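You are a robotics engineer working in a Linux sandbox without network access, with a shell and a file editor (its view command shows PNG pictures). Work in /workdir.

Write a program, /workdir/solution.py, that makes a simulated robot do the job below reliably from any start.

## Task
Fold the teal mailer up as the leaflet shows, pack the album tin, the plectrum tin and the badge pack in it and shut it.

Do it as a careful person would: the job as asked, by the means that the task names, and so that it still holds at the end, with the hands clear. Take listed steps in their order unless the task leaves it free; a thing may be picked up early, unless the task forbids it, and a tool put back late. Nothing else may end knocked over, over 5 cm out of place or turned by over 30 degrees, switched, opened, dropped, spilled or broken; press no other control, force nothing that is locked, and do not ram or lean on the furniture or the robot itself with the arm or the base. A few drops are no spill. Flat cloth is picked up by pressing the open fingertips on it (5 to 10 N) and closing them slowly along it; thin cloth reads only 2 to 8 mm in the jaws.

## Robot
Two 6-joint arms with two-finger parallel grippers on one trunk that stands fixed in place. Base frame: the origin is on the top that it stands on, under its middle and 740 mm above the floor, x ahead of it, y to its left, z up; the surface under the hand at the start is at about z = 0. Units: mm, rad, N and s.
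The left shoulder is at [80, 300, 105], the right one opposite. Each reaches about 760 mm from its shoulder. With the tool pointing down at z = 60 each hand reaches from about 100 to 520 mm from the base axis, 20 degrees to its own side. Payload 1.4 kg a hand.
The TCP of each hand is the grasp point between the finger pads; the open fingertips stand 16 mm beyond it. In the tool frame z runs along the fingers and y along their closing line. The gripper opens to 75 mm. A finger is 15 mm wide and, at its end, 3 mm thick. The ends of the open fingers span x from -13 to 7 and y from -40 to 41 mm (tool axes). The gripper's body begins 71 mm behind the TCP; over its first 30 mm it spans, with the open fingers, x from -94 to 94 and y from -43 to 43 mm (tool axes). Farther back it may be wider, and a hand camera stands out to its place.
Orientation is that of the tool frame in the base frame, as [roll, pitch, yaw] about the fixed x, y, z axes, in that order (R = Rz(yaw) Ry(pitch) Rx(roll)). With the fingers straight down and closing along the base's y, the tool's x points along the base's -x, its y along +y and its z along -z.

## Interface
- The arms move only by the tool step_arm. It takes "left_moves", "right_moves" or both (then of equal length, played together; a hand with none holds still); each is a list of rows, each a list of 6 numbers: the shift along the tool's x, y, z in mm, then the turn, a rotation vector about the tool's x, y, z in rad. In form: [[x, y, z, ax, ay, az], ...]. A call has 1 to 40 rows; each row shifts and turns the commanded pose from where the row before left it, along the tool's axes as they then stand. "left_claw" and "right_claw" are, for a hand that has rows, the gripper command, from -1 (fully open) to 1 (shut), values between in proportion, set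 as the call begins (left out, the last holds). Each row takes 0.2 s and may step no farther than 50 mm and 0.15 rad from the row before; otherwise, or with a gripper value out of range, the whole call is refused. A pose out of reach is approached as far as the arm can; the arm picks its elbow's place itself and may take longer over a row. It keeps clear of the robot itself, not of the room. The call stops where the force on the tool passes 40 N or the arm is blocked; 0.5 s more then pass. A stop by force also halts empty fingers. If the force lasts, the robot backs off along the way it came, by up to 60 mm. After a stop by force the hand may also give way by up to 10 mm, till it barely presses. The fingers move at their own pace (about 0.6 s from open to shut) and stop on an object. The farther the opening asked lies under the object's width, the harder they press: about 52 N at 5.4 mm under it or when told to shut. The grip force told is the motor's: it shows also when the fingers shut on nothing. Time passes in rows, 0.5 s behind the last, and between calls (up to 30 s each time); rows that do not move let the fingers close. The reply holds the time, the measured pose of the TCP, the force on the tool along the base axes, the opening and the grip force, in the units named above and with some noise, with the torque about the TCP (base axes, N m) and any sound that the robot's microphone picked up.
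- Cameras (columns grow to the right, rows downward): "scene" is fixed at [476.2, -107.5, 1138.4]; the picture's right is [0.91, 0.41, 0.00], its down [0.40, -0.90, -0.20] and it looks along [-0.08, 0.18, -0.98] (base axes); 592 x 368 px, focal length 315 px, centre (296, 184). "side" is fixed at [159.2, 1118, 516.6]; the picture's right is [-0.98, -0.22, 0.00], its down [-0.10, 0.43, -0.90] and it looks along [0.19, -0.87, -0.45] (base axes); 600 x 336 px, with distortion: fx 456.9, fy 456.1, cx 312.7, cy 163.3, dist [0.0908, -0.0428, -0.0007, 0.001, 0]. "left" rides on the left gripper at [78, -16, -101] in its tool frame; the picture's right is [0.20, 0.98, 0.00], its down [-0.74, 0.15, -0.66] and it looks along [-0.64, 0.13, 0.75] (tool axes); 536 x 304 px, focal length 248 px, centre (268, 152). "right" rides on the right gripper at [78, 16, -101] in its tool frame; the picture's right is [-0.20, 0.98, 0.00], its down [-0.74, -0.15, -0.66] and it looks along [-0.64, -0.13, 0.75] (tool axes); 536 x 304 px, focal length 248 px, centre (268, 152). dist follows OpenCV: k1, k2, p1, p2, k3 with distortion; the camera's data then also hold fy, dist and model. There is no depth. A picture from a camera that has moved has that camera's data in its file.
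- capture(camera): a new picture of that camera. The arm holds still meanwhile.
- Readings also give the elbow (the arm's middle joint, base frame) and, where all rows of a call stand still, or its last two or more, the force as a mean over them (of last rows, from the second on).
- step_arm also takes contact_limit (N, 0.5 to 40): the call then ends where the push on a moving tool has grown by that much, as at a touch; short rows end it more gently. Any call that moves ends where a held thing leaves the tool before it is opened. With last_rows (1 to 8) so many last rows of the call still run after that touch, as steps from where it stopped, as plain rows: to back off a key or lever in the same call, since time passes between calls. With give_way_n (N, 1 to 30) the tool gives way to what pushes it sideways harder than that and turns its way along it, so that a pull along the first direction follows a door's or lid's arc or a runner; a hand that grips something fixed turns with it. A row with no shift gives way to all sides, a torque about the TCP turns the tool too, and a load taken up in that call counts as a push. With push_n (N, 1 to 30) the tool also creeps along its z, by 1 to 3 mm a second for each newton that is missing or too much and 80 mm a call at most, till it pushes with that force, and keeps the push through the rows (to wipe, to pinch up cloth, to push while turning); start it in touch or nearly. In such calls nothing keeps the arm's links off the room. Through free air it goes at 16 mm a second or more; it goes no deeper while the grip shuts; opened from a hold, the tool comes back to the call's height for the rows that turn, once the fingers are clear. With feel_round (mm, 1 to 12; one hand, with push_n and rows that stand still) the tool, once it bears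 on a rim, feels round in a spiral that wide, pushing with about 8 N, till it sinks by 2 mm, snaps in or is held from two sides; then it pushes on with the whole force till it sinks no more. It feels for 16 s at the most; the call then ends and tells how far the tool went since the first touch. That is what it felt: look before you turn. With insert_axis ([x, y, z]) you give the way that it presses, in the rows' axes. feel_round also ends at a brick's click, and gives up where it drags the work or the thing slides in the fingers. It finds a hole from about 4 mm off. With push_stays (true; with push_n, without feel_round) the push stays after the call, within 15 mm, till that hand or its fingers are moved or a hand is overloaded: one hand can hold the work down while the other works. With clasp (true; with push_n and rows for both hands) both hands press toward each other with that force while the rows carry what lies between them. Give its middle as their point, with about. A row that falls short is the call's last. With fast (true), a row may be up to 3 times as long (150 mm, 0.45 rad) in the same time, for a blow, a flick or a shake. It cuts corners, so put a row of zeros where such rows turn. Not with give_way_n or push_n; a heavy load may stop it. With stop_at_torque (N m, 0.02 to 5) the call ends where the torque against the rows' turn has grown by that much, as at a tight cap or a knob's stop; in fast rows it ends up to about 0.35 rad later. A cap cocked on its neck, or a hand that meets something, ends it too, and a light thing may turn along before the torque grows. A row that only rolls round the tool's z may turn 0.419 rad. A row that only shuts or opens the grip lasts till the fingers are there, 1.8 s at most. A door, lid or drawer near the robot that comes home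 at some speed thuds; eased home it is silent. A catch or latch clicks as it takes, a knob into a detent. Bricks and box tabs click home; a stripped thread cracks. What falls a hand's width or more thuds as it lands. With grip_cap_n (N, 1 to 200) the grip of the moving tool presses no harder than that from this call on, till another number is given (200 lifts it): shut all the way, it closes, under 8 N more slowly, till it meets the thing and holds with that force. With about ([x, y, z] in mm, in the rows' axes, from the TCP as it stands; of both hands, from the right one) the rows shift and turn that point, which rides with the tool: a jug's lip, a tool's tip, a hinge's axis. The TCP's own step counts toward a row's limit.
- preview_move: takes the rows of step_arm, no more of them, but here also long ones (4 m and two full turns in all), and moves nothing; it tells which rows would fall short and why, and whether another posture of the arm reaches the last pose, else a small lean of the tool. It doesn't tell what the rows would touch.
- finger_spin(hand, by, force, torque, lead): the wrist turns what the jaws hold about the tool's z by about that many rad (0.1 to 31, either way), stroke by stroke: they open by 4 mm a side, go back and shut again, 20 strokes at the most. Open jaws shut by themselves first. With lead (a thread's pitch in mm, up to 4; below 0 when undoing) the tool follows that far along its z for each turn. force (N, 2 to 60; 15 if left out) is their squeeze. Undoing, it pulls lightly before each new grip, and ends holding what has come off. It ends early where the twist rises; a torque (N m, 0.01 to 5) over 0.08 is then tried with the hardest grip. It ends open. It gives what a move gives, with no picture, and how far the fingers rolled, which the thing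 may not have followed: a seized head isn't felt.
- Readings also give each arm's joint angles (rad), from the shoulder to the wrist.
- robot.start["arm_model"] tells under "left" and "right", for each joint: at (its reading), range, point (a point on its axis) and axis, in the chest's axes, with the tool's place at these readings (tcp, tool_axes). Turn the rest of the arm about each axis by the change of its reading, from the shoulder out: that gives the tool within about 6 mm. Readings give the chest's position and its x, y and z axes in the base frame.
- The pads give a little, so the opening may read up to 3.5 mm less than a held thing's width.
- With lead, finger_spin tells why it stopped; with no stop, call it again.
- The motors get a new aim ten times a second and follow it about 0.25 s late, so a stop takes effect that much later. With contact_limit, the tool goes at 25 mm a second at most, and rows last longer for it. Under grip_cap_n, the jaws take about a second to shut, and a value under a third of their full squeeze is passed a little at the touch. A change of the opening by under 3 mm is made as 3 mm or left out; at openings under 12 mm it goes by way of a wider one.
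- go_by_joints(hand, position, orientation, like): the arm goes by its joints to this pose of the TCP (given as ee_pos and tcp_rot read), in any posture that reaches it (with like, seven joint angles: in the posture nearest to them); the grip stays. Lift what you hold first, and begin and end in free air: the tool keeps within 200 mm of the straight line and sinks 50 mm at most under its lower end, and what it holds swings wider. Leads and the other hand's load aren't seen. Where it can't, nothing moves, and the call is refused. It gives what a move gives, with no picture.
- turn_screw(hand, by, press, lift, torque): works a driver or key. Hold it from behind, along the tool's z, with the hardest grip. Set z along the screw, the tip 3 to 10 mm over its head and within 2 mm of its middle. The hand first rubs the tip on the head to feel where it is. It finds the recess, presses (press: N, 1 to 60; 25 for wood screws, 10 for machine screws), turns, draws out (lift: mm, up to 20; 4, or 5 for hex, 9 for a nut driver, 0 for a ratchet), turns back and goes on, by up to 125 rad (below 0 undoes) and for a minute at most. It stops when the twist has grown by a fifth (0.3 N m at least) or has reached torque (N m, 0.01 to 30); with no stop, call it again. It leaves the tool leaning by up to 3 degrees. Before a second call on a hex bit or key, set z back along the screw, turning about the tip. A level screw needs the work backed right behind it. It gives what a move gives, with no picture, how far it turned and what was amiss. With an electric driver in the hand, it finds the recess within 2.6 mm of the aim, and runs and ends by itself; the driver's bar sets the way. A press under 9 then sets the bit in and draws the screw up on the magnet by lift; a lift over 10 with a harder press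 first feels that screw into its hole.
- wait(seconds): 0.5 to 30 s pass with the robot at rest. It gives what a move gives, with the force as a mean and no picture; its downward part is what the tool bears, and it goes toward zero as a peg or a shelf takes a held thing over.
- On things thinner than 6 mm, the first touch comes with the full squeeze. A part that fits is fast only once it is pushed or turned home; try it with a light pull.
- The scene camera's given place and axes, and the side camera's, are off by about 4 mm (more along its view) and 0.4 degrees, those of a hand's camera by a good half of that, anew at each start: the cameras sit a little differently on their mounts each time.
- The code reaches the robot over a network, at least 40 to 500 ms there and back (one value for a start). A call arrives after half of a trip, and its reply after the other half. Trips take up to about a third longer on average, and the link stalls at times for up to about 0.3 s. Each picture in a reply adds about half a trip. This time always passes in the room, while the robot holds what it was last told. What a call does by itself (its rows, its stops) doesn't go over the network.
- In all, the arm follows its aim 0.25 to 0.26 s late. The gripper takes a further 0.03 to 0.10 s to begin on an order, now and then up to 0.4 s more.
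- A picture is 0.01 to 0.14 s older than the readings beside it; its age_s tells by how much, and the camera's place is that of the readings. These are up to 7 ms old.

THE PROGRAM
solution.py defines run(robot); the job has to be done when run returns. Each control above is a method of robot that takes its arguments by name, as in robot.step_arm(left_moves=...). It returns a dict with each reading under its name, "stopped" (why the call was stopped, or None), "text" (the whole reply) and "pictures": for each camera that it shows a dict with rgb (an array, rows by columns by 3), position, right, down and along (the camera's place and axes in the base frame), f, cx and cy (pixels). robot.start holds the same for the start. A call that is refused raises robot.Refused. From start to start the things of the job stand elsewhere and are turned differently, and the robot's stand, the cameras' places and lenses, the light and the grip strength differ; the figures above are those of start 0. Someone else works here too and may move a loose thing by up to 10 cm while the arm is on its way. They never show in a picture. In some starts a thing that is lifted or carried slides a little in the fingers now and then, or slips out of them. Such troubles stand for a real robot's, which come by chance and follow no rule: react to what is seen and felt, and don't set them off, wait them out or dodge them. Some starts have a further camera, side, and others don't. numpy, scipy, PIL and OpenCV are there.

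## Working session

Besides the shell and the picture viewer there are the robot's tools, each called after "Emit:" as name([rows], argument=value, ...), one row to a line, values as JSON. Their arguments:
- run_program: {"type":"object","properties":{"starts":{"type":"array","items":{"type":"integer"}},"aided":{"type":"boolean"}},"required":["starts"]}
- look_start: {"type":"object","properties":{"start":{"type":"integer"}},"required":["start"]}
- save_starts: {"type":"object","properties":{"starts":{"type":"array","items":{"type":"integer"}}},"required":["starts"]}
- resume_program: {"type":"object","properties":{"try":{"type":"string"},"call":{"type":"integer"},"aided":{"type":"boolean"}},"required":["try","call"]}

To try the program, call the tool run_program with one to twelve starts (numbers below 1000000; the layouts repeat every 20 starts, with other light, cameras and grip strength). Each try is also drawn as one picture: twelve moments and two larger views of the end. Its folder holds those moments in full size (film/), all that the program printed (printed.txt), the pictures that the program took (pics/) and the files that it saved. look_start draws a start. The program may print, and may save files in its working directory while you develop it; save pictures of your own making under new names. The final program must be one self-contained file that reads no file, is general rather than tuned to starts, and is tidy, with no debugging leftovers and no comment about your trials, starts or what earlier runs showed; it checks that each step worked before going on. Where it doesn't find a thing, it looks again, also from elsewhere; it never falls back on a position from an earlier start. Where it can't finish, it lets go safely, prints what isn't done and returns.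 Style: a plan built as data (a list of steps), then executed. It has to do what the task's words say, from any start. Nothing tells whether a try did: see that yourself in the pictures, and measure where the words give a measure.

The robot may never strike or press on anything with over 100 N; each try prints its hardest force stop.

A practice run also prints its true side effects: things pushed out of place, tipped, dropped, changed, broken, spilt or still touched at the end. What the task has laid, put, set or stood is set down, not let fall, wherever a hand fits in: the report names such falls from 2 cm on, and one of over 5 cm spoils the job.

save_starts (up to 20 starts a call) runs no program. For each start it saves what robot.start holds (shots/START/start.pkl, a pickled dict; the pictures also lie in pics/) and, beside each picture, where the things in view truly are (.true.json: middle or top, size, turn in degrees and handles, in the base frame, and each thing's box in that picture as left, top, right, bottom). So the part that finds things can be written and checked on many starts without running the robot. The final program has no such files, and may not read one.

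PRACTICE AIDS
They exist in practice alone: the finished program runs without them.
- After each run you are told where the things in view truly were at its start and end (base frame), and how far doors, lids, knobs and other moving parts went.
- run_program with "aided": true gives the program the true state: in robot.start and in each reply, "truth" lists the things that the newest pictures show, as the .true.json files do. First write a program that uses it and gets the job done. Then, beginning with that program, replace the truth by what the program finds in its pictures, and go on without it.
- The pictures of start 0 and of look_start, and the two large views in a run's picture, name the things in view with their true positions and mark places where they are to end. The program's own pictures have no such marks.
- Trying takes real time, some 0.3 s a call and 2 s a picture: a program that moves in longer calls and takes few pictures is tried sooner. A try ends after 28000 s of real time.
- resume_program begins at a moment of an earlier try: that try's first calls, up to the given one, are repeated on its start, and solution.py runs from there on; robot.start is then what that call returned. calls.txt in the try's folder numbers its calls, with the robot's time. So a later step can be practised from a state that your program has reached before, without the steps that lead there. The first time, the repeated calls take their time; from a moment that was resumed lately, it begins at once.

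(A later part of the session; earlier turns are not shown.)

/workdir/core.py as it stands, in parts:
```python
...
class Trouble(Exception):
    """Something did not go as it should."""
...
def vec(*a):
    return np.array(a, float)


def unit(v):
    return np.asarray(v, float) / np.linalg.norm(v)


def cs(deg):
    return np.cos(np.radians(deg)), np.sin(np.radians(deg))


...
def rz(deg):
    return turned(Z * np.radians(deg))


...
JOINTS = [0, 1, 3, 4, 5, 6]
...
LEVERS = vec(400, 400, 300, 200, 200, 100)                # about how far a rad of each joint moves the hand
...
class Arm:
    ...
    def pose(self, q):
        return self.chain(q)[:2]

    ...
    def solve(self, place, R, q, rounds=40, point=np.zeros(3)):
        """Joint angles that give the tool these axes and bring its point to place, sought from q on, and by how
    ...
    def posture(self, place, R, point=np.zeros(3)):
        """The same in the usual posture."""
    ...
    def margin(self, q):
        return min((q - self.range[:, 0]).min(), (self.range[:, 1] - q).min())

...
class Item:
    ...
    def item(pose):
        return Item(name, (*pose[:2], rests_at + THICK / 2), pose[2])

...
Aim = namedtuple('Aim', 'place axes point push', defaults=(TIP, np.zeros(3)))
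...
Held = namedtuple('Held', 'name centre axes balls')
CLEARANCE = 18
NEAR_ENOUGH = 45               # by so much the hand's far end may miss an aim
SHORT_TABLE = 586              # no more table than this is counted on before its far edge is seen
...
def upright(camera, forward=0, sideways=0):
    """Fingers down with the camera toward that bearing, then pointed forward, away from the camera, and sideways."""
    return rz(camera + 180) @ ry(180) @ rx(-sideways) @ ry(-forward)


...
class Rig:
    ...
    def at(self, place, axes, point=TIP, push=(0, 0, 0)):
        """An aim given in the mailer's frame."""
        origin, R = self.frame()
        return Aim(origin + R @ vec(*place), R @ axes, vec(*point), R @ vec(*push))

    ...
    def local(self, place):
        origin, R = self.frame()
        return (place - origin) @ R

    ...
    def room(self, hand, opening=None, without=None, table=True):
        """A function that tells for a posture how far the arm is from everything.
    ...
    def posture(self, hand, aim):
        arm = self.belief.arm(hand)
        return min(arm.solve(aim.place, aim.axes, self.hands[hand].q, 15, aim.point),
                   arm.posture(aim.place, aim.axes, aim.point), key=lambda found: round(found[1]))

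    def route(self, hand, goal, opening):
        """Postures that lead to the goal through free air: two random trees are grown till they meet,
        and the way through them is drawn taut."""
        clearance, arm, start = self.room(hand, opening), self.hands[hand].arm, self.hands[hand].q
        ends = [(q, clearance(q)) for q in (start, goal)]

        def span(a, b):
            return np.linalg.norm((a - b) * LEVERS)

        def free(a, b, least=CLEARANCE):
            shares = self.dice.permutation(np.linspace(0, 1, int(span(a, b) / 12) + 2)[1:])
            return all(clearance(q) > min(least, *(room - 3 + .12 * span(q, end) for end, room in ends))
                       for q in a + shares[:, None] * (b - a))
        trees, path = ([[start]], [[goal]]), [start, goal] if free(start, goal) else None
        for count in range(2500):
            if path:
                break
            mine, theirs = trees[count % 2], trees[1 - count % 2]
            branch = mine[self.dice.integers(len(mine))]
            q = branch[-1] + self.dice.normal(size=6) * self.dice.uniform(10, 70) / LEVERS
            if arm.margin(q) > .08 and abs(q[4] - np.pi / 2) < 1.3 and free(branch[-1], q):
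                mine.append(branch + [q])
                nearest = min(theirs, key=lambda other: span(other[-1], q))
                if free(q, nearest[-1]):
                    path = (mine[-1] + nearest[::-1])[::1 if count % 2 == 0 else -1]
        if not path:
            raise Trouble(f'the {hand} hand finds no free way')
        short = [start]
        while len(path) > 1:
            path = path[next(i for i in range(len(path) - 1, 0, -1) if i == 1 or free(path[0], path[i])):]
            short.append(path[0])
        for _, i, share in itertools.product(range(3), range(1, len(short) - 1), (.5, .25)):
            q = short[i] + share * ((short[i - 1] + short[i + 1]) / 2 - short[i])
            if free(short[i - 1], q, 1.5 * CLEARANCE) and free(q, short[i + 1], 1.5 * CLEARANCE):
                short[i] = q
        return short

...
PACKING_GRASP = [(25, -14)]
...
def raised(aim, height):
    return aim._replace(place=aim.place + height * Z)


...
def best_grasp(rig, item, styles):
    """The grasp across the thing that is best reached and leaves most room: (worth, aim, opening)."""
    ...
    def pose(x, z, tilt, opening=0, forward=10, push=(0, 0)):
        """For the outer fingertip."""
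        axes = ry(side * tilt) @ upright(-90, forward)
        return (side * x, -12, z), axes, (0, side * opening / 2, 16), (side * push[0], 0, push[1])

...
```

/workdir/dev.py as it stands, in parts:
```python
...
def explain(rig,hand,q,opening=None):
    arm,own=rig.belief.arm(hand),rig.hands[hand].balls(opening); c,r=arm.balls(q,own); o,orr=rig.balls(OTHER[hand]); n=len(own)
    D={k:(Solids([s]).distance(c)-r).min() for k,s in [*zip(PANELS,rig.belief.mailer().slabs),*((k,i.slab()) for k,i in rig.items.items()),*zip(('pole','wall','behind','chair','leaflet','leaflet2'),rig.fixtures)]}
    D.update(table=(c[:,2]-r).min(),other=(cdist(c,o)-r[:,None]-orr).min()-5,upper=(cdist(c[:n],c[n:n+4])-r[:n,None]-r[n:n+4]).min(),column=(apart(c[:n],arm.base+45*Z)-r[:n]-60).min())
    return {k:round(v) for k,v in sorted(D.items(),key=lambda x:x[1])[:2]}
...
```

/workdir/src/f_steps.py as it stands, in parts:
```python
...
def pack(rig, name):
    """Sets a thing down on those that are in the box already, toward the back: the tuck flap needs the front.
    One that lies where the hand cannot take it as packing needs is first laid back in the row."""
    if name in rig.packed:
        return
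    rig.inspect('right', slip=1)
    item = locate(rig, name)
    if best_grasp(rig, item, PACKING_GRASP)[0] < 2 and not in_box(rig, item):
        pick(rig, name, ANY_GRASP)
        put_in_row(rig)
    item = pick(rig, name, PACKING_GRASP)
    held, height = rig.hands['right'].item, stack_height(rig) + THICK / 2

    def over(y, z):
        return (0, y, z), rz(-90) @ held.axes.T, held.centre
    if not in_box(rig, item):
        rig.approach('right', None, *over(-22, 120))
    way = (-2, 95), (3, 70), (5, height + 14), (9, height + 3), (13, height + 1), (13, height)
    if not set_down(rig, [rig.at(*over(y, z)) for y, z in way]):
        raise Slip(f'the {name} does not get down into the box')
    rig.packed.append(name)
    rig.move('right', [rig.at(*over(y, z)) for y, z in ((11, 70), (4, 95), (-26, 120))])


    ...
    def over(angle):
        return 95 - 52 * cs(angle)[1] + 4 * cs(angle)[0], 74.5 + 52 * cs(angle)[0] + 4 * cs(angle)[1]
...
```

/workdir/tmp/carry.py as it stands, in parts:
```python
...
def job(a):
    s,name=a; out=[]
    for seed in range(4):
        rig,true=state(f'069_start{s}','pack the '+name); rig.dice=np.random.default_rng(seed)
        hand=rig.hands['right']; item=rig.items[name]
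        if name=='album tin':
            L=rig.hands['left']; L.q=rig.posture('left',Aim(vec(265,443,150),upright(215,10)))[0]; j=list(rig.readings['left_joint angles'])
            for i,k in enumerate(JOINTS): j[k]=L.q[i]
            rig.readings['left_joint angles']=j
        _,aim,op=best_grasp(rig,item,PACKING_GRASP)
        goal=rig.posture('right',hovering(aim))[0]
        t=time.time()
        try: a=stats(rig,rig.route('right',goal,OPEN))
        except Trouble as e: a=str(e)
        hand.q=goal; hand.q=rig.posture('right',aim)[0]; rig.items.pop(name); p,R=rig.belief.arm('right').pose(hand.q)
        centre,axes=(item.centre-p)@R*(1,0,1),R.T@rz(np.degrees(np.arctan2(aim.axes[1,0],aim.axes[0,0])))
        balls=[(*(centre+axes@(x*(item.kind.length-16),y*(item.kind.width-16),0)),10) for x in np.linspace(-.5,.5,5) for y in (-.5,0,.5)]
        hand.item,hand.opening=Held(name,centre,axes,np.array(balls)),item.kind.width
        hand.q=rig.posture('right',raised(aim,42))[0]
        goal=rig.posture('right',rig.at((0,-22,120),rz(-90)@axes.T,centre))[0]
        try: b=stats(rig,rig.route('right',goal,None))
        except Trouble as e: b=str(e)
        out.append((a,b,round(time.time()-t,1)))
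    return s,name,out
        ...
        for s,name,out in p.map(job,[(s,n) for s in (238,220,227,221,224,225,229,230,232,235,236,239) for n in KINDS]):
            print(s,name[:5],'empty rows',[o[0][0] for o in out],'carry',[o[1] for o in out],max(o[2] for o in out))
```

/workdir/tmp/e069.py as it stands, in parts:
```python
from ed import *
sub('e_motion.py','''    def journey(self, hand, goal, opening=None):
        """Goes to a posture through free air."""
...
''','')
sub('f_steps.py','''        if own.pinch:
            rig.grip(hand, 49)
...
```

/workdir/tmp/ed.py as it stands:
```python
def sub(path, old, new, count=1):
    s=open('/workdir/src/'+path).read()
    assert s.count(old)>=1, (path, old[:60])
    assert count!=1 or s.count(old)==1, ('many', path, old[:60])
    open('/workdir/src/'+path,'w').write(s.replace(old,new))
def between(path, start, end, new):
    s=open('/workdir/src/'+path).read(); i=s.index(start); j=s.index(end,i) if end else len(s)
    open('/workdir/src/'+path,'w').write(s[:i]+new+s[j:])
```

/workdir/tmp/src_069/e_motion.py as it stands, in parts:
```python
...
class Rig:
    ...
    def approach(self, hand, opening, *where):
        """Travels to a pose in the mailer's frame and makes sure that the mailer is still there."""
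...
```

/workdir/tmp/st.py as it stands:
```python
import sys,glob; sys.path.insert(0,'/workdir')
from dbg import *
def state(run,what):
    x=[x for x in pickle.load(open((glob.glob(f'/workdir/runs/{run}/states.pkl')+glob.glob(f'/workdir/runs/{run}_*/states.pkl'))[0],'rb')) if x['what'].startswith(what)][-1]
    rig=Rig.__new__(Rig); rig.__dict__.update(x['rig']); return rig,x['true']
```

```bash
cd /workdir; cp -r src tmp/src_070; cp core.py tmp/core_070.py; cd tmp; cat > e70.py <<'E'
from ed import *
between('e_motion.py','    def route(self, hand, goal, opening):','        if not path:\n            raise Trouble(f\'the {hand} hand finds no free way\')','''    def route(self, hand, goal, opening):
        """Postures that lead to the goal through free air: straight there, or by the least bend that is found.
        Failing that, two random trees are grown till they meet, and the way through them is drawn taut."""
        clearance, arm, start = self.room(hand, opening), self.hands[hand].arm, self.hands[hand].q
        ends = [(q, clearance(q)) for q in (start, goal)]

        def span(a, b):
            return np.linalg.norm((a - b) * LEVERS)

        def sound(q):
            return arm.margin(q) > .08 and abs(q[4] - np.pi / 2) < 1.3

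        def free(a, b, least=CLEARANCE):
            shares = self.dice.permutation(np.linspace(0, 1, int(span(a, b) / 12) + 2)[1:])
            return all(clearance(q) > min(least, *(room - 3 + .12 * span(q, end) for end, room in ends))
                       for q in a + shares[:, None] * (b - a))
        if free(start, goal):
            return [start, goal]
        for size in range(30, 220):
            q = start + (goal - start) * self.dice.uniform(0, 1)
            place, axes = arm.pose(q)
            q = arm.solve(place + size * unit(self.dice.normal((0, 0, .7))), axes, q, 8)[0]
            if sound(q) and clearance(q) > WIDE_BERTH and free(start, q, WIDE_BERTH) and free(q, goal, WIDE_BERTH):
                return [start, q, goal]
        trees, path = ([[start]], [[goal]]), None
        for count in range(2500):
            mine, theirs = trees[count % 2], trees[1 - count % 2]
            branch = mine[self.dice.integers(len(mine))]
            q = branch[-1] + self.dice.normal(size=6) * self.dice.uniform(10, 70) / LEVERS
            if sound(q) and free(branch[-1], q):
                mine.append(branch + [q])
                nearest = min(theirs, key=lambda other: span(other[-1], q))
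                if free(q, nearest[-1]):
                    path = (mine[-1] + nearest[::-1])[::1 if count % 2 == 0 else -1]
                    break
''')
sub('e_motion.py','if free(short[i - 1], q, 1.5 * CLEARANCE) and free(q, short[i + 1], 1.5 * CLEARANCE):','if free(short[i - 1], q, WIDE_BERTH) and free(q, short[i + 1], WIDE_BERTH):')
sub('e_motion.py','CLEARANCE = 18\n','CLEARANCE, WIDE_BERTH = 18, 27\n')
E
cat ed.py; python e70.py; cd ..; python build.py; sed -n '/def route/,/def make_room/p' src/e_motion.py; timeout 500 python tmp/carry.py
```

```text
def sub(path, old, new, count=1):
    s=open('/workdir/src/'+path).read()
    assert s.count(old)>=1, (path, old[:60])
    assert count!=1 or s.count(old)==1, ('many', path, old[:60])
    open('/workdir/src/'+path,'w').write(s.replace(old,new))
def between(path, start, end, new):
    s=open('/workdir/src/'+path).read(); i=s.index(start); j=s.index(end,i) if end else len(s)
    open('/workdir/src/'+path,'w').write(s[:i]+new+s[j:])
    def route(self, hand, goal, opening):
        """Postures that lead to the goal through free air: straight there, or by the least bend that is found.
        Failing that, two random trees are grown till they meet, and the way through them is drawn taut."""
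        clearance, arm, start = self.room(hand, opening), self.hands[hand].arm, self.hands[hand].q
        ends = [(q, clearance(q)) for q in (start, goal)]

        def span(a, b):
            return np.linalg.norm((a - b) * LEVERS)

        def sound(q):
            return arm.margin(q) > .08 and abs(q[4] - np.pi / 2) < 1.3

        def free(a, b, least=CLEARANCE):
            shares = self.dice.permutation(np.linspace(0, 1, int(span(a, b) / 12) + 2)[1:])
            return all(clearance(q) > min(least, *(room - 3 + .12 * span(q, end) for end, room in ends))
                       for q in a + shares[:, None] * (b - a))
        if free(start, goal):
            return [start, goal]
        for size in range(30, 220):
            q = start + (goal - start) * self.dice.uniform(0, 1)
            place, axes = arm.pose(q)
            q = arm.solve(place + size * unit(self.dice.normal((0, 0, .7))), axes, q, 8)[0]
            if sound(q) and clearance(q) > WIDE_BERTH and free(start, q, WIDE_BERTH) and free(q, goal, WIDE_BERTH):
                return [start, q, goal]
        trees, path = ([[start]], [[goal]]), None
        for count in range(2500):
            mine, theirs = trees[count % 2], trees[1 - count % 2]
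            branch = mine[self.dice.integers(len(mine))]
            q = branch[-1] + self.dice.normal(size=6) * self.dice.uniform(10, 70) / LEVERS
            if sound(q) and free(branch[-1], q):
                mine.append(branch + [q])
                nearest = min(theirs, key=lambda other: span(other[-1], q))
                if free(q, nearest[-1]):
                    path = (mine[-1] + nearest[::-1])[::1 if count % 2 == 0 else -1]
                    break
        if not path:
            raise Trouble(f'the {hand} hand finds no free way')
        short = [start]
        while len(path) > 1:
            path = path[next(i for i in range(len(path) - 1, 0, -1) if i == 1 or free(path[0], path[i])):]
            short.append(path[0])
        for _, i, share in itertools.product(range(3), range(1, len(short) - 1), (.5, .25)):
            q = short[i] + share * ((short[i - 1] + short[i + 1]) / 2 - short[i])
            if free(short[i - 1], q, WIDE_BERTH) and free(q, short[i + 1], WIDE_BERTH):
                short[i] = q
        return short

    def make_room(self, hand, goal, opening=None):
238 album empty rows [27, 28, 18, 29] carry [(42, 461, -80, 94, 4), (31, 243, 0, 52, 5), (28, 344, 0, 46, 4), (38, 352, -91, 59, 4)] 7.8
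238 plect empty rows [31, 29, 19, 40] carry [(33, 401, -83, 63, 4), (49, 469, -88, 97, 4), (27, 159, 0, 25, 4), (50, 356, -140, 75, 5)] 10.7
238 badge empty rows [17, 39, 21, 39] carry [(26, 241, 0, 30, 4), (25, 237, 0, 31, 4), (20, 141, 0, 26, 4), (43, 349, -92, 59, 5)] 10.0
220 album empty rows [29, 19, 20, 16] carry [(33, 392, -1, 65, 4), (39, 384, -77, 58, 5), (37, 374, -113, 68, 4), (43, 345, -38, 46, 5)] 7.7
220 plect empty rows [45, 40, 25, 46] carry [(37, 379, -62, 57, 5), (29, 227, -14, 33, 4), (35, 319, 0, 52, 5), (55, 372, -78, 87, 4)] 11.4
220 badge empty rows [45, 45, 29, 51] carry [(46, 367, -69, 78, 5), (35, 352, -35, 49, 5), (50, 461, -39, 91, 5), (46, 433, -18, 93, 4)] 9.6
227 album empty rows [18, 19, 20, 18] carry [(48, 415, -226, 74, 4), (50, 521, -89, 115, 4), (52, 333, -167, 101, 4), (43, 341, 0, 54, 5)] 9.0
227 plect empty rows [38, 18, 24, 18] carry [(28, 286, -8, 51, 4), (53, 378, -88, 79, 6), (51, 611, -67, 102, 5), (17, 153, 0, 25, 3)] 10.6
227 badge empty rows [40, 35, 60, 20] carry [(54, 359, -66, 55, 5), (47, 305, -60, 69, 5), (23, 222, 0, 27, 5), (50, 349, -8, 60, 4)] 11.3
221 album empty rows [17, 17, 19, 17] carry [(49, 465, -171, 98, 4), (43, 403, -192, 76, 4), (26, 314, 0, 58, 4), (29, 229, 0, 45, 4)] 7.8
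221 plect empty rows [36, 27, 29, 27] carry [(36, 319, 0, 52, 5), (33, 379, 0, 67, 4), (39, 340, -41, 58, 5), (59, 766, -104, 127, 4)] 9.5
221 badge empty rows [23, 19, 36, 18] carry [(49, 407, -187, 65, 4), (27, 380, -9, 56, 3), (43, 400, -143, 68, 4), (36, 356, -141, 54, 4)] 9.0
224 album empty rows [17, 18, 21, 19] carry [(56, 681, -153, 113, 4), (17, 151, 0, 25, 3), (18, 135, 0, 43, 4), (45, 464, -71, 85, 6)] 10.1
224 plect empty rows [40, 34, 45, 35] carry [(49, 316, -152, 70, 7), (34, 291, -18, 37, 5), (45, 316, -100, 67, 5), (44, 341, 0, 73, 5)] 11.3
224 badge empty rows [35, 47, 23, 17] carry [(36, 395, -129, 63, 4), (23, 310, 0, 51, 3), (33, 349, 0, 56, 4), (49, 335, -20, 75, 4)] 9.0
225 album empty rows [41, 18, 22, 22] carry [(55, 464, -172, 92, 5), (21, 168, 0, 31, 4), (37, 344, -40, 61, 5), (37, 392, -97, 76, 4)] 8.6
225 plect empty rows [33, 29, 33, 52] carry [(46, 524, -105, 88, 5), (41, 356, -113, 54, 5), (40, 335, -77, 53, 5), (40, 333, -102, 46, 5)] 8.3
225 badge empty rows [19, 30, 36, 25] carry [(21, 139, 0, 45, 3), (45, 331, -123, 64, 4), (38, 400, -85, 66, 5), (30, 366, -36, 56, 4)] 10.5
229 album empty rows [18, 22, 16, 20] carry [(40, 342, -117, 63, 5), (39, 337, -71, 65, 4), (38, 352, -54, 62, 4), (41, 391, -27, 69, 4)] 7.2
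229 plect empty rows [18, 43, 18, 17] carry [(42, 493, -24, 73, 4), (46, 201, 0, 55, 4), (37, 397, -15, 70, 5), (42, 322, -143, 61, 5)] 9.0
229 badge empty rows [47, 28, 33, 27] carry [(18, 201, 0, 25, 3), (28, 201, 0, 36, 4), (27, 177, 0, 37, 4), (51, 419, -91, 89, 4)] 9.9
230 album empty rows [23, 18, 18, 21] carry [(51, 390, -58, 91, 5), (39, 333, -149, 67, 5), (36, 208, 0, 44, 4), (22, 178, 0, 25, 4)] 8.5
230 plect empty rows [44, 48, 22, 40] carry [(40, 426, -131, 72, 5), (38, 319, -102, 60, 5), (39, 336, -89, 52, 4), (38, 399, -108, 74, 5)] 8.9
230 badge empty rows [29, 27, 18, 27] carry [(47, 313, -195, 83, 5), (39, 414, 0, 61, 4), (21, 130, 0, 40, 4), (42, 385, -133, 77, 4)] 9.1
232 album empty rows [14, 14, 14, 14] carry [(43, 404, -157, 87, 4), (47, 396, -31, 47, 4), (24, 163, 0, 25, 3), (46, 434, -198, 90, 6)] 6.1
232 plect empty rows [41, 18, 29, 20] carry [(43, 368, 0, 59, 3), (24, 180, -8, 52, 4), (21, 190, 0, 30, 4), (35, 314, -56, 56, 5)] 13.0
232 badge empty rows [44, 46, 40, 24] carry [(37, 334, -45, 78, 4), (44, 464, -140, 73, 5), (36, 327, -71, 47, 5), (41, 239, -16, 54, 5)] 7.8
235 album empty rows [15, 15, 15, 16] carry [(35, 447, -5, 71, 4), (41, 316, -82, 84, 4), (54, 601, -187, 112, 5), (41, 215, -57, 35, 4)] 7.0
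235 plect empty rows [22, 29, 37, 52] carry [(47, 526, -157, 100, 4), (47, 531, -186, 107, 4), (40, 345, -135, 70, 5), (50, 550, -209, 99, 4)] 10.5
235 badge empty rows [41, 32, 24, 39] carry [(61, 374, -154, 98, 5), (19, 147, 0, 25, 3), (17, 161, 0, 27, 3), (18, 167, 0, 25, 3)] 9.3
236 album empty rows [33, 33, 29, 22] carry [(48, 589, -112, 97, 4), (38, 331, -64, 57, 5), (45, 405, -93, 63, 5), (40, 336, -123, 59, 6)] 13.6
236 plect empty rows [25, 21, 31, 54] carry [(41, 318, -115, 65, 5), (49, 416, -105, 85, 7), (39, 307, -139, 60, 6), (48, 343, -63, 73, 6)] 9.4
236 badge empty rows [38, 29, 19, 18] carry [(17, 182, 0, 25, 3), (24, 294, 0, 72, 3), (23, 200, 0, 25, 3), (16, 152, 0, 25, 3)] 6.7
239 album empty rows [19, 21, 36, 37] carry [(58, 532, -184, 109, 3), (34, 393, -71, 64, 4), (52, 425, -222, 92, 4), (35, 296, 0, 32, 4)] 2.7
239 plect empty rows [30, 47, 25, 18] carry [(19, 185, 0, 25, 3), (19, 219, 0, 25, 3), (37, 448, -46, 78, 4), (25, 242, 0, 41, 4)] 6.6
239 badge empty rows [26, 21, 18, 18] carry [(50, 466, -86, 101, 5), (33, 307, 0, 69, 4), (34, 359, -73, 86, 4), (42, 209, 0, 31, 4)] 2.3
```

```bash
cd /workdir; cat > tmp/carry2.py <<'E'
import os
os.environ['OMP_NUM_THREADS']=os.environ['OPENBLAS_NUM_THREADS']='1'
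import sys,time; sys.path.insert(0,'/workdir/tmp')
from st import *
import core,dev
def prep(s,name):
    rig,true=state(f'069_start{s}','pack the '+name)
    hand=rig.hands['right']; item=rig.items[name]
    if name=='album tin':
        L=rig.hands['left']; L.q=rig.posture('left',Aim(vec(265,443,150),upright(215,10)))[0]; j=list(rig.readings['left_joint angles'])
        for i,k in enumerate(JOINTS): j[k]=L.q[i]
        rig.readings['left_joint angles']=j
    _,aim,op=best_grasp(rig,item,PACKING_GRASP)
    hand.q=rig.posture('right',aim)[0]; rig.items.pop(name); p,R=rig.belief.arm('right').pose(hand.q)
    centre,axes=(item.centre-p)@R*(1,0,1),R.T@rz(np.degrees(np.arctan2(aim.axes[1,0],aim.axes[0,0])))
    balls=[(*(centre+axes@(x*(item.kind.length-16),y*(item.kind.width-16),0)),10) for x in np.linspace(-.5,.5,5) for y in (-.5,0,.5)]
    hand.item,hand.opening=Held(name,centre,axes,np.array(balls)),item.kind.width
    hand.q=rig.posture('right',raised(aim,42))[0]
    return rig,hand
if __name__=='__main__':
  for s,name in ((224,'plectrum tin'),(227,'album tin')):
    rig,hand=prep(s,name); H=hand.item; print(rig.local(rig.belief.arm('right').pose(hand.q)[0]).round(),dev.explain(rig,'right',hand.q),rig.room('right')(hand.q))
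    for y in (-22,-40,-60):
      for z in (120,):
        print(y,z)
        for x in (0,40,80,120,160,200,240):
            q,miss=rig.posture('right',rig.at((x,y,z),rz(-90)@H.axes.T,H.centre))
            print('   ',x,round(miss),round(rig.room('right')(q)),dev.explain(rig,'right',q),round(hand.arm.margin(q),2),q.round(2))
E
python tmp/carry2.py
```

```text
[385. 170.  60.] {'badge pack': 34, 'table': 40} 33.893970949611976
-22 120
    0 0 16 {'tuck': 16, 'front': 37} 0.44 [0.9 0.1 1.6 1.1 1.9 0.9]
    40 0 16 {'tuck': 16, 'front': 37} 0.48 [0.9 0.  1.8 1.1 1.9 0.8]
    80 0 16 {'tuck': 16, 'right top': 33} 0.5 [ 0.8 -0.1  1.9  1.   1.9  0.7]
    120 0 19 {'tuck': 19, 'chair': 30} 0.52 [ 0.7 -0.2  2.   1.   1.8  0.6]
    160 0 18 {'chair': 18, 'front': 40} 0.53 [ 0.5 -0.3  2.1  1.   1.8  0.5]
    200 0 19 {'behind': 19, 'chair': 20} 0.53 [ 0.4 -0.4  2.1  1.   1.7  0.3]
    240 0 4 {'behind': 4, 'chair': 34} 0.53 [ 0.2 -0.5  2.2  1.   1.6  0.1]
-40 120
    0 0 33 {'tuck': 33, 'front': 36} 0.42 [1.  0.1 1.7 1.1 1.9 0.9]
    40 0 33 {'tuck': 33, 'front': 36} 0.46 [ 0.9 -0.   1.8  1.1  1.9  0.8]
    80 0 33 {'tuck': 33, 'right top': 33} 0.48 [ 0.8 -0.1  1.9  1.1  1.9  0.8]
    120 0 22 {'chair': 22, 'right top': 35} 0.49 [ 0.7 -0.3  2.   1.   1.8  0.6]
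    160 0 8 {'chair': 8, 'behind': 32} 0.5 [ 0.6 -0.4  2.1  1.   1.8  0.5]
    200 0 6 {'behind': 6, 'chair': 11} 0.5 [ 0.4 -0.5  2.2  1.   1.7  0.3]
    240 0 -12 {'behind': -12, 'chair': 29} 0.5 [ 0.2 -0.5  2.2  1.   1.6  0.1]
-60 120
    0 0 36 {'front': 36, 'pole': 40} 0.4 [1.1 0.1 1.7 1.1 1.9 1. ]
    40 0 36 {'front': 36, 'right top': 44} 0.43 [ 1.  -0.1  1.8  1.1  1.9  0.9]
    80 0 33 {'right top': 33, 'right inner': 35} 0.45 [ 0.9 -0.2  2.   1.1  1.9  0.8]
    120 0 15 {'chair': 15, 'right top': 35} 0.46 [ 0.8 -0.3  2.1  1.1  1.9  0.7]
    160 0 -5 {'chair': -5, 'behind': 23} 0.46 [ 0.6 -0.4  2.1  1.1  1.8  0.6]
    200 0 -6 {'behind': -6, 'chair': 0} 0.45 [ 0.4 -0.5  2.2  1.1  1.7  0.4]
    240 0 -29 {'behind': -29, 'chair': 22} 0.45 [ 0.2 -0.6  2.2  1.1  1.6  0.1]
[391. 173.  60.] {'badge pack': 35, 'table': 40} 35.486428147013136
-22 120
    0 0 31 {'tuck': 31, 'front': 36} 0.45 [1.  0.1 1.6 1.1 1.9 1. ]
    40 0 31 {'tuck': 31, 'front': 36} 0.49 [0.9 0.  1.8 1.1 1.9 0.9]
    80 0 31 {'tuck': 31, 'right top': 33} 0.51 [ 0.8 -0.1  1.9  1.   1.9  0.8]
    120 0 33 {'tuck': 33, 'right top': 33} 0.53 [ 0.7 -0.2  2.   1.   1.9  0.7]
    160 0 15 {'chair': 15, 'front': 36} 0.54 [ 0.6 -0.3  2.1  1.   1.8  0.6]
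    200 0 16 {'chair': 16, 'behind': 24} 0.54 [ 0.4 -0.4  2.1  1.   1.7  0.4]
    240 0 6 {'behind': 6, 'chair': 29} 0.54 [ 0.2 -0.5  2.2  1.   1.7  0.2]
-40 120
    0 0 36 {'front': 36, 'tuck': 48} 0.43 [1.  0.1 1.6 1.1 1.9 1. ]
    40 0 36 {'front': 36, 'right top': 42} 0.47 [ 1.  -0.   1.8  1.1  1.9  1. ]
    80 0 33 {'right top': 33, 'right inner': 35} 0.49 [ 0.9 -0.1  1.9  1.1  1.9  0.9]
    120 0 29 {'chair': 29, 'right top': 33} 0.5 [ 0.8 -0.3  2.   1.   1.9  0.8]
    160 0 4 {'chair': 4, 'front': 36} 0.51 [ 0.6 -0.4  2.1  1.   1.8  0.6]
    200 0 6 {'chair': 6, 'behind': 12} 0.51 [ 0.5 -0.5  2.2  1.   1.8  0.4]
    240 0 -9 {'behind': -9, 'chair': 23} 0.5 [ 0.2 -0.5  2.2  1.   1.7  0.2]
-60 120
    0 0 36 {'pole': 36, 'front': 36} 0.41 [1.1 0.1 1.7 1.1 1.9 1.1]
    40 0 36 {'front': 36, 'right top': 42} 0.44 [ 1.  -0.1  1.8  1.1  1.9  1. ]
    80 0 33 {'right top': 33, 'right inner': 35} 0.46 [ 0.9 -0.2  1.9  1.1  1.9  0.9]
    120 0 23 {'chair': 23, 'right top': 33} 0.46 [ 0.8 -0.3  2.   1.1  1.9  0.8]
    160 0 -6 {'chair': -6, 'behind': 31} 0.46 [ 0.7 -0.4  2.1  1.1  1.8  0.7]
    200 0 -6 {'chair': -6, 'behind': 0} 0.46 [ 0.5 -0.5  2.2  1.1  1.8  0.5]
    240 0 -25 {'behind': -25, 'chair': 15} 0.46 [ 0.3 -0.6  2.2  1.1  1.7  0.3]
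```

```bash
cd /workdir; cp tmp/src_070/e_motion.py src/e_motion.py; cd tmp; cat > e71.py <<'E'
from ed import *
between('e_motion.py','    def route(self, hand, goal, opening):','                mine.append(branch + [q])','''    def route(self, hand, goal, opening):
        """Postures that lead to the goal through free air: two random trees are grown till they meet, and the way
        through them is drawn taut. A thing is carried low and level: these bounds widen as the search goes on."""
        clearance, arm, start = self.room(hand, opening), self.hands[hand].arm, self.hands[hand].q
        ends = [(q, clearance(q)) for q in (start, goal)]
        ceiling = max(arm.pose(start)[0][2], arm.pose(goal)[0][2]) + 15

        def span(a, b):
            return np.linalg.norm((a - b) * LEVERS)

        def sound(q, slack):
            p, R = arm.pose(q)
            steady = p[2] < ceiling + slack and -R[2, 2] > cs(32 + slack / 4)[0]
            return arm.margin(q) > .08 and abs(q[4] - np.pi / 2) < 1.3 and (steady or not self.hands[hand].item)

        def free(a, b, least=CLEARANCE):
            shares = self.dice.permutation(np.linspace(0, 1, int(span(a, b) / 12) + 2)[1:])
            return all(clearance(q) > min(least, *(room - 3 + .12 * span(q, end) for end, room in ends))
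                       for q in a + shares[:, None] * (b - a))
        trees, path = ([[start]], [[goal]]), [start, goal] if free(start, goal) else None
        for count in range(2500):
            if path:
                break
            mine, theirs = trees[count % 2], trees[1 - count % 2]
            branch = mine[self.dice.integers(len(mine))]
            q = branch[-1] + self.dice.normal(size=6) * self.dice.uniform(10, 70) / LEVERS
            if sound(q, count / 25) and free(branch[-1], q):
''')
E
python e71.py; cd ..; python build.py; sed -i 's/a=stats(rig,rig.route(.right.,goal,OPEN))/a=(0,)/; s/Pool(8)/Pool(2)/' tmp/carry.py; timeout 550 python tmp/carry.py
```

```text
238 album empty rows [0, 0, 0, 0] carry ['the right hand finds no free way', 'the right hand finds no free way', (33, 142, 0, 25, 4), (42, 160, 0, 25, 5)] 5.1
238 plect empty rows [0, 0, 0, 0] carry [(27, 184, 0, 25, 4), (27, 151, 0, 25, 4), 'the right hand finds no free way', (29, 149, 0, 39, 4)] 5.5
238 badge empty rows [0, 0, 0, 0] carry [(25, 138, 0, 27, 4), (33, 144, 0, 25, 4), (25, 140, 0, 34, 4), (26, 152, 0, 30, 4)] 0.8
220 album empty rows [0, 0, 0, 0] carry [(28, 131, 0, 36, 4), (23, 132, 0, 29, 4), (33, 141, 0, 25, 4), (19, 142, 0, 25, 4)] 1.0
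220 plect empty rows [0, 0, 0, 0] carry [(26, 144, 0, 25, 4), (36, 162, -55, 31, 5), (24, 146, 0, 25, 4), (31, 147, 0, 28, 4)] 0.8
220 badge empty rows [0, 0, 0, 0] carry [(30, 151, 0, 25, 4), (25, 149, 0, 30, 4), (30, 150, 0, 25, 4), (27, 164, 0, 25, 4)] 1.3
227 album empty rows [0, 0, 0, 0] carry [(41, 180, 0, 25, 4), (28, 147, 0, 25, 5), (32, 142, 0, 25, 4), 'the right hand finds no free way'] 5.0
227 plect empty rows [0, 0, 0, 0] carry [(20, 153, 0, 25, 4), (20, 156, 0, 25, 3), (24, 152, 0, 29, 3), (20, 143, 0, 25, 3)] 0.6
227 badge empty rows [0, 0, 0, 0] carry [(22, 154, 0, 31, 4), (26, 137, 0, 25, 4), (23, 153, 0, 29, 5), (21, 149, 0, 25, 4)] 0.5
221 album empty rows [0, 0, 0, 0] carry [(24, 141, 0, 25, 4), (29, 139, -5, 29, 6), (34, 152, 0, 27, 4), (25, 152, 0, 25, 4)] 1.7
221 plect empty rows [0, 0, 0, 0] carry [(31, 167, 0, 25, 4), (36, 132, -18, 28, 5), (55, 136, 0, 33, 4), (21, 163, 0, 34, 4)] 1.5
221 badge empty rows [0, 0, 0, 0] carry [(18, 153, 0, 25, 3), (35, 140, 0, 25, 4), (24, 139, 0, 25, 4), (18, 148, 0, 25, 3)] 0.7
224 album empty rows [0, 0, 0, 0] carry [(29, 153, 0, 25, 4), (23, 138, 0, 25, 4), (25, 140, 0, 25, 4), (18, 139, 0, 36, 4)] 1.0
224 plect empty rows [0, 0, 0, 0] carry [(26, 187, 0, 25, 4), (25, 151, 0, 32, 4), (24, 133, 0, 26, 4), (31, 151, 0, 32, 5)] 4.8
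224 badge empty rows [0, 0, 0, 0] carry [(29, 185, 0, 37, 4), (35, 188, 0, 48, 4), (28, 131, 0, 29, 4), (24, 142, 0, 29, 4)] 2.8
225 album empty rows [0, 0, 0, 0] carry [(27, 145, 0, 25, 4), (28, 177, 0, 25, 4), (53, 154, -83, 27, 6), (34, 140, 0, 25, 5)] 3.6
225 plect empty rows [0, 0, 0, 0] carry [(36, 174, -49, 29, 5), (27, 143, 0, 25, 4), (24, 151, 0, 25, 4), (30, 229, -5, 29, 4)] 5.0
225 badge empty rows [0, 0, 0, 0] carry [(23, 149, 0, 25, 3), (27, 142, 0, 35, 4), (17, 130, 0, 31, 3), (22, 135, 0, 25, 4)] 1.6
229 album empty rows [0, 0, 0, 0] carry [(23, 155, 0, 28, 4), (24, 152, 0, 36, 4), (24, 150, 0, 25, 4), (28, 139, 0, 25, 4)] 2.8
229 plect empty rows [0, 0, 0, 0] carry [(31, 162, 0, 25, 5), (30, 157, 0, 33, 4), (19, 147, 0, 32, 4), (20, 132, 0, 42, 4)] 2.9
229 badge empty rows [0, 0, 0, 0] carry [(28, 130, 0, 25, 4), (18, 136, 0, 25, 3), (28, 138, 0, 29, 4), (23, 130, 0, 31, 4)] 1.8
230 album empty rows [0, 0, 0, 0] carry [(27, 151, 0, 25, 4), (38, 139, -4, 25, 6), (22, 130, 0, 25, 4), (28, 136, 0, 25, 4)] 1.5
230 plect empty rows [0, 0, 0, 0] carry [(25, 138, 0, 29, 5), (23, 144, 0, 25, 5), (44, 140, 0, 38, 5), (27, 140, 0, 25, 4)] 1.1
230 badge empty rows [0, 0, 0, 0] carry [(22, 159, 0, 25, 3), (21, 144, 0, 28, 4), (30, 136, 0, 36, 4), (19, 150, 0, 25, 3)] 1.0
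232 album empty rows [0, 0, 0, 0] carry [(29, 154, 0, 25, 4), (17, 150, 0, 25, 3), (28, 140, 0, 27, 4), (21, 136, 0, 25, 4)] 0.6
232 plect empty rows [0, 0, 0, 0] carry [(21, 147, 0, 25, 4), (38, 138, -4, 27, 6), (29, 164, 0, 25, 4), (30, 140, 0, 25, 4)] 3.7
232 badge empty rows [0, 0, 0, 0] carry [(25, 144, 0, 25, 4), (26, 157, 0, 25, 4), (30, 147, 0, 25, 4), (42, 144, 0, 30, 4)] 1.0
235 album empty rows [0, 0, 0, 0] carry ['the right hand finds no free way', (18, 137, 0, 25, 4), (27, 167, 0, 25, 4), (18, 195, 0, 36, 3)] 5.2
235 plect empty rows [0, 0, 0, 0] carry [(26, 163, 0, 25, 4), 'the right hand finds no free way', (27, 155, 0, 26, 4), 'the right hand finds no free way'] 5.2
235 badge empty rows [0, 0, 0, 0] carry [(20, 153, 0, 25, 3), (22, 167, 0, 25, 3), (34, 134, 0, 33, 4), (18, 148, 0, 25, 3)] 1.2
236 album empty rows [0, 0, 0, 0] carry ['the right hand finds no free way', (34, 151, 0, 28, 5), (30, 156, 0, 25, 4), (35, 152, -24, 25, 5)] 5.0
236 plect empty rows [0, 0, 0, 0] carry [(28, 144, 0, 28, 4), (25, 145, 0, 25, 4), (28, 176, 0, 25, 4), (29, 153, 0, 27, 4)] 2.7
236 badge empty rows [0, 0, 0, 0] carry [(31, 149, 0, 25, 4), (32, 143, -39, 25, 4), (28, 162, 0, 25, 4), (18, 131, 0, 25, 3)] 1.2
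239 album empty rows [0, 0, 0, 0] carry [(30, 146, 0, 25, 4), (36, 130, 0, 25, 4), (29, 163, 0, 25, 4), (22, 155, 0, 25, 4)] 1.8
239 plect empty rows [0, 0, 0, 0] carry [(29, 140, 0, 30, 4), (17, 139, 0, 28, 3), (19, 139, 0, 26, 4), (39, 151, 0, 25, 4)] 0.6
239 badge empty rows [0, 0, 0, 0] carry [(22, 142, 0, 25, 4), (38, 143, 0, 25, 4), (24, 137, 0, 26, 4), (24, 141, 0, 25, 5)] 0.5
```

```bash
cd /workdir/tmp; cat > e72.py <<'E'
from ed import *
sub('e_motion.py','for count in range(2500):','for count in range(6000):')
sub('f_steps.py',"rig.approach('right', None, *over(-22, 120))","rig.approach('right', None, *over(-30, 120))")
E
python e72.py; cd ..; python build.py; sed -i 's/rig.at((0,-22,120)/rig.at((0,-30,120)/; s/range(4)/range(6)/' tmp/carry.py;  sed -i "s/'empty rows',\[o\[0\]\[0\] for o in out\],//" tmp/carry.py; timeout 550 python tmp/carry.py
```

```text
238 album carry [(28, 174, 0, 27, 4), (23, 145, 0, 29, 4), (29, 150, 0, 33, 4), (42, 141, 0, 25, 6), (26, 152, 0, 36, 4), (30, 130, 0, 42, 4)] 3.6
238 plect carry [(34, 146, 0, 33, 4), (29, 170, 0, 25, 4), (26, 154, 0, 25, 4), (24, 140, 0, 31, 4), (26, 151, -33, 25, 4), (43, 151, 0, 25, 4)] 4.0
238 badge carry [(25, 131, 0, 28, 4), (17, 142, 0, 25, 3), (23, 138, 0, 32, 4), (28, 145, 0, 32, 4), (25, 145, 0, 25, 4), (34, 134, 0, 26, 4)] 0.9
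220 album carry [(21, 131, 0, 25, 4), (43, 140, 0, 25, 7), (30, 130, 0, 25, 5), (25, 132, 0, 31, 4), (21, 153, 0, 25, 4), (39, 153, 0, 36, 4)] 1.8
220 plect carry [(29, 145, 0, 25, 4), (24, 159, 0, 25, 3), (20, 145, 0, 25, 3), (41, 133, 0, 30, 4), (25, 130, 0, 25, 4), (27, 177, 0, 28, 4)] 2.3
220 badge carry [(24, 162, 0, 25, 4), (22, 139, 0, 25, 4), (27, 162, 0, 25, 4), (29, 133, 0, 25, 4), (26, 176, 0, 25, 5), (21, 130, 0, 26, 4)] 3.0
227 album carry [(23, 159, 0, 25, 4), (24, 136, 0, 27, 4), (26, 164, 0, 28, 4), (23, 144, 0, 25, 4), (22, 143, 0, 29, 4), (26, 154, 0, 28, 4)] 1.6
227 plect carry [(39, 140, 0, 25, 4), (18, 146, 0, 25, 3), (37, 137, 0, 25, 4), (18, 140, 0, 25, 3), (23, 144, -6, 31, 4), (46, 143, 0, 29, 4)] 0.9
227 badge carry [(23, 154, 0, 25, 4), (30, 150, 0, 33, 4), (33, 154, 0, 25, 4), (28, 145, 0, 25, 4), (33, 166, 0, 29, 4), (21, 155, 0, 29, 4)] 1.5
221 album carry [(25, 165, 0, 38, 4), (32, 157, 0, 30, 4), (25, 149, 0, 25, 4), (22, 149, 0, 25, 4), (22, 146, 0, 25, 4), (29, 147, 0, 25, 4)] 1.5
221 plect carry [(38, 144, 0, 25, 5), (31, 187, 0, 25, 4), (22, 153, 0, 26, 4), (25, 140, 0, 25, 4), (36, 141, 0, 26, 5), (47, 147, 0, 25, 4)] 3.7
221 badge carry [(16, 139, 0, 25, 3), (18, 136, 0, 26, 3), (35, 159, 0, 25, 4), (32, 141, 0, 25, 4), (29, 144, -28, 28, 4), (17, 148, 0, 25, 3)] 0.5
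224 album carry [(26, 142, -3, 25, 4), (22, 130, 0, 35, 4), (25, 154, 0, 34, 4), (31, 130, 0, 31, 4), (30, 143, 0, 25, 4), (20, 155, 0, 25, 3)] 0.9
224 plect carry [(28, 151, 0, 25, 4), (36, 144, -36, 25, 5), (30, 150, 0, 30, 5), (27, 143, 0, 31, 4), (23, 152, 0, 32, 4), (23, 143, 0, 25, 4)] 2.9
224 badge carry [(25, 163, -9, 31, 5), (27, 151, 0, 25, 4), (31, 141, -39, 31, 4), (33, 154, 0, 30, 4), (24, 135, 0, 29, 4), (25, 141, 0, 26, 4)] 1.8
225 album carry [(20, 139, 0, 25, 4), (43, 147, 0, 25, 4), (45, 150, 0, 31, 5), (33, 153, 0, 25, 4), (25, 135, 0, 32, 4), (29, 146, 0, 28, 4)] 2.7
225 plect carry [(28, 160, 0, 28, 4), (27, 155, 0, 32, 4), (35, 130, 0, 36, 4), (25, 168, 0, 29, 4), (44, 150, 0, 30, 6), (28, 147, 0, 25, 4)] 3.3
225 badge carry [(29, 164, 0, 25, 4), (25, 136, 0, 25, 4), (29, 144, 0, 25, 5), (35, 130, 0, 32, 5), (21, 140, 0, 25, 4), (16, 143, 0, 28, 3)] 0.9
229 album carry [(26, 154, 0, 37, 4), (32, 142, 0, 25, 4), (27, 152, 0, 35, 4), (33, 147, 0, 27, 4), (32, 171, 0, 44, 4), (25, 198, 0, 25, 4)] 9.0
229 plect carry [(23, 159, 0, 32, 4), (32, 145, 0, 25, 4), (23, 151, 0, 26, 4), (21, 169, 0, 25, 4), (22, 135, 0, 27, 4), (23, 130, 0, 33, 4)] 1.7
229 badge carry [(21, 147, 0, 25, 3), (28, 130, -9, 25, 6), (18, 148, 0, 25, 3), (36, 171, 0, 25, 4), (18, 142, 0, 25, 3), (18, 130, 0, 34, 4)] 1.6
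230 album carry [(26, 154, 0, 25, 4), (25, 157, 0, 25, 4), (33, 185, 0, 34, 5), (21, 153, 0, 45, 4), (34, 143, 0, 25, 4), (22, 130, 0, 28, 4)] 5.8
230 plect carry [(23, 147, 0, 25, 4), (29, 193, 0, 26, 5), (34, 158, 0, 25, 4), (55, 146, -7, 25, 5), (37, 139, 0, 27, 4), (27, 162, 0, 25, 4)] 5.8
230 badge carry [(43, 130, 0, 25, 5), (31, 144, 0, 29, 4), (24, 144, 0, 25, 4), (17, 144, 0, 25, 3), (26, 135, 0, 32, 4), (17, 150, 0, 25, 3)] 0.6
232 album carry [(25, 138, 0, 28, 4), (16, 146, 0, 26, 3), (19, 153, 0, 25, 4), (16, 140, 0, 25, 3), (18, 152, 0, 25, 3), (26, 144, 0, 25, 4)] 0.4
232 plect carry [(23, 146, 0, 25, 4), (35, 139, -41, 25, 7), (21, 139, 0, 25, 4), (21, 149, 0, 25, 4), (24, 149, 0, 25, 4), (26, 145, 0, 25, 4)] 0.8
232 badge carry [(30, 151, 0, 25, 5), (27, 177, 0, 30, 4), (47, 150, 0, 25, 4), (27, 139, 0, 28, 4), (42, 131, 0, 25, 6), (24, 147, 0, 25, 4)] 1.4
235 album carry [(30, 150, 0, 25, 4), (50, 143, 0, 31, 5), (30, 130, 0, 25, 4), (24, 182, 0, 25, 4), (20, 131, 0, 25, 4), (25, 130, 0, 25, 4)] 1.7
235 plect carry [(30, 157, 0, 31, 5), (28, 142, 0, 31, 4), (26, 131, 0, 25, 4), (35, 144, 0, 25, 5), (36, 177, 0, 25, 4), (29, 158, 0, 25, 5)] 6.1
235 badge carry [(27, 148, 0, 30, 4), (22, 144, 0, 25, 4), (26, 130, 0, 25, 4), (20, 148, 0, 25, 3), (24, 166, -2, 25, 3), (17, 130, 0, 25, 3)] 1.1
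236 album carry [(23, 167, 0, 25, 4), (28, 161, 0, 27, 4), (21, 171, 0, 25, 4), (33, 174, 0, 32, 6), (31, 130, 0, 33, 4), (39, 159, 0, 25, 5)] 8.1
236 plect carry [(21, 139, 0, 28, 4), (33, 160, 0, 25, 4), (28, 147, 0, 25, 4), (24, 159, 0, 25, 4), (22, 149, 0, 30, 4), (23, 153, 0, 25, 4)] 1.0
236 badge carry [(30, 133, 0, 25, 5), (25, 142, 0, 25, 4), (24, 140, 0, 25, 4), (30, 153, 0, 25, 4), (27, 133, -24, 25, 4), (24, 136, 0, 25, 4)] 1.2
239 album carry [(31, 160, 0, 34, 5), (26, 150, 0, 25, 4), (27, 147, 0, 25, 5), (50, 157, 0, 30, 4), (31, 142, 0, 28, 5), (26, 144, 0, 25, 4)] 0.9
239 plect carry [(19, 138, 0, 25, 4), (17, 130, 0, 25, 3), (19, 139, 0, 27, 4), (16, 146, 0, 25, 3), (26, 156, 0, 25, 4), (18, 153, 0, 25, 3)] 0.4
239 badge carry [(32, 148, 0, 25, 5), (30, 139, -2, 38, 5), (31, 147, 0, 25, 4), (39, 135, -4, 33, 5), (24, 146, 0, 25, 4), (36, 153, 0, 25, 4)] 1.0
```

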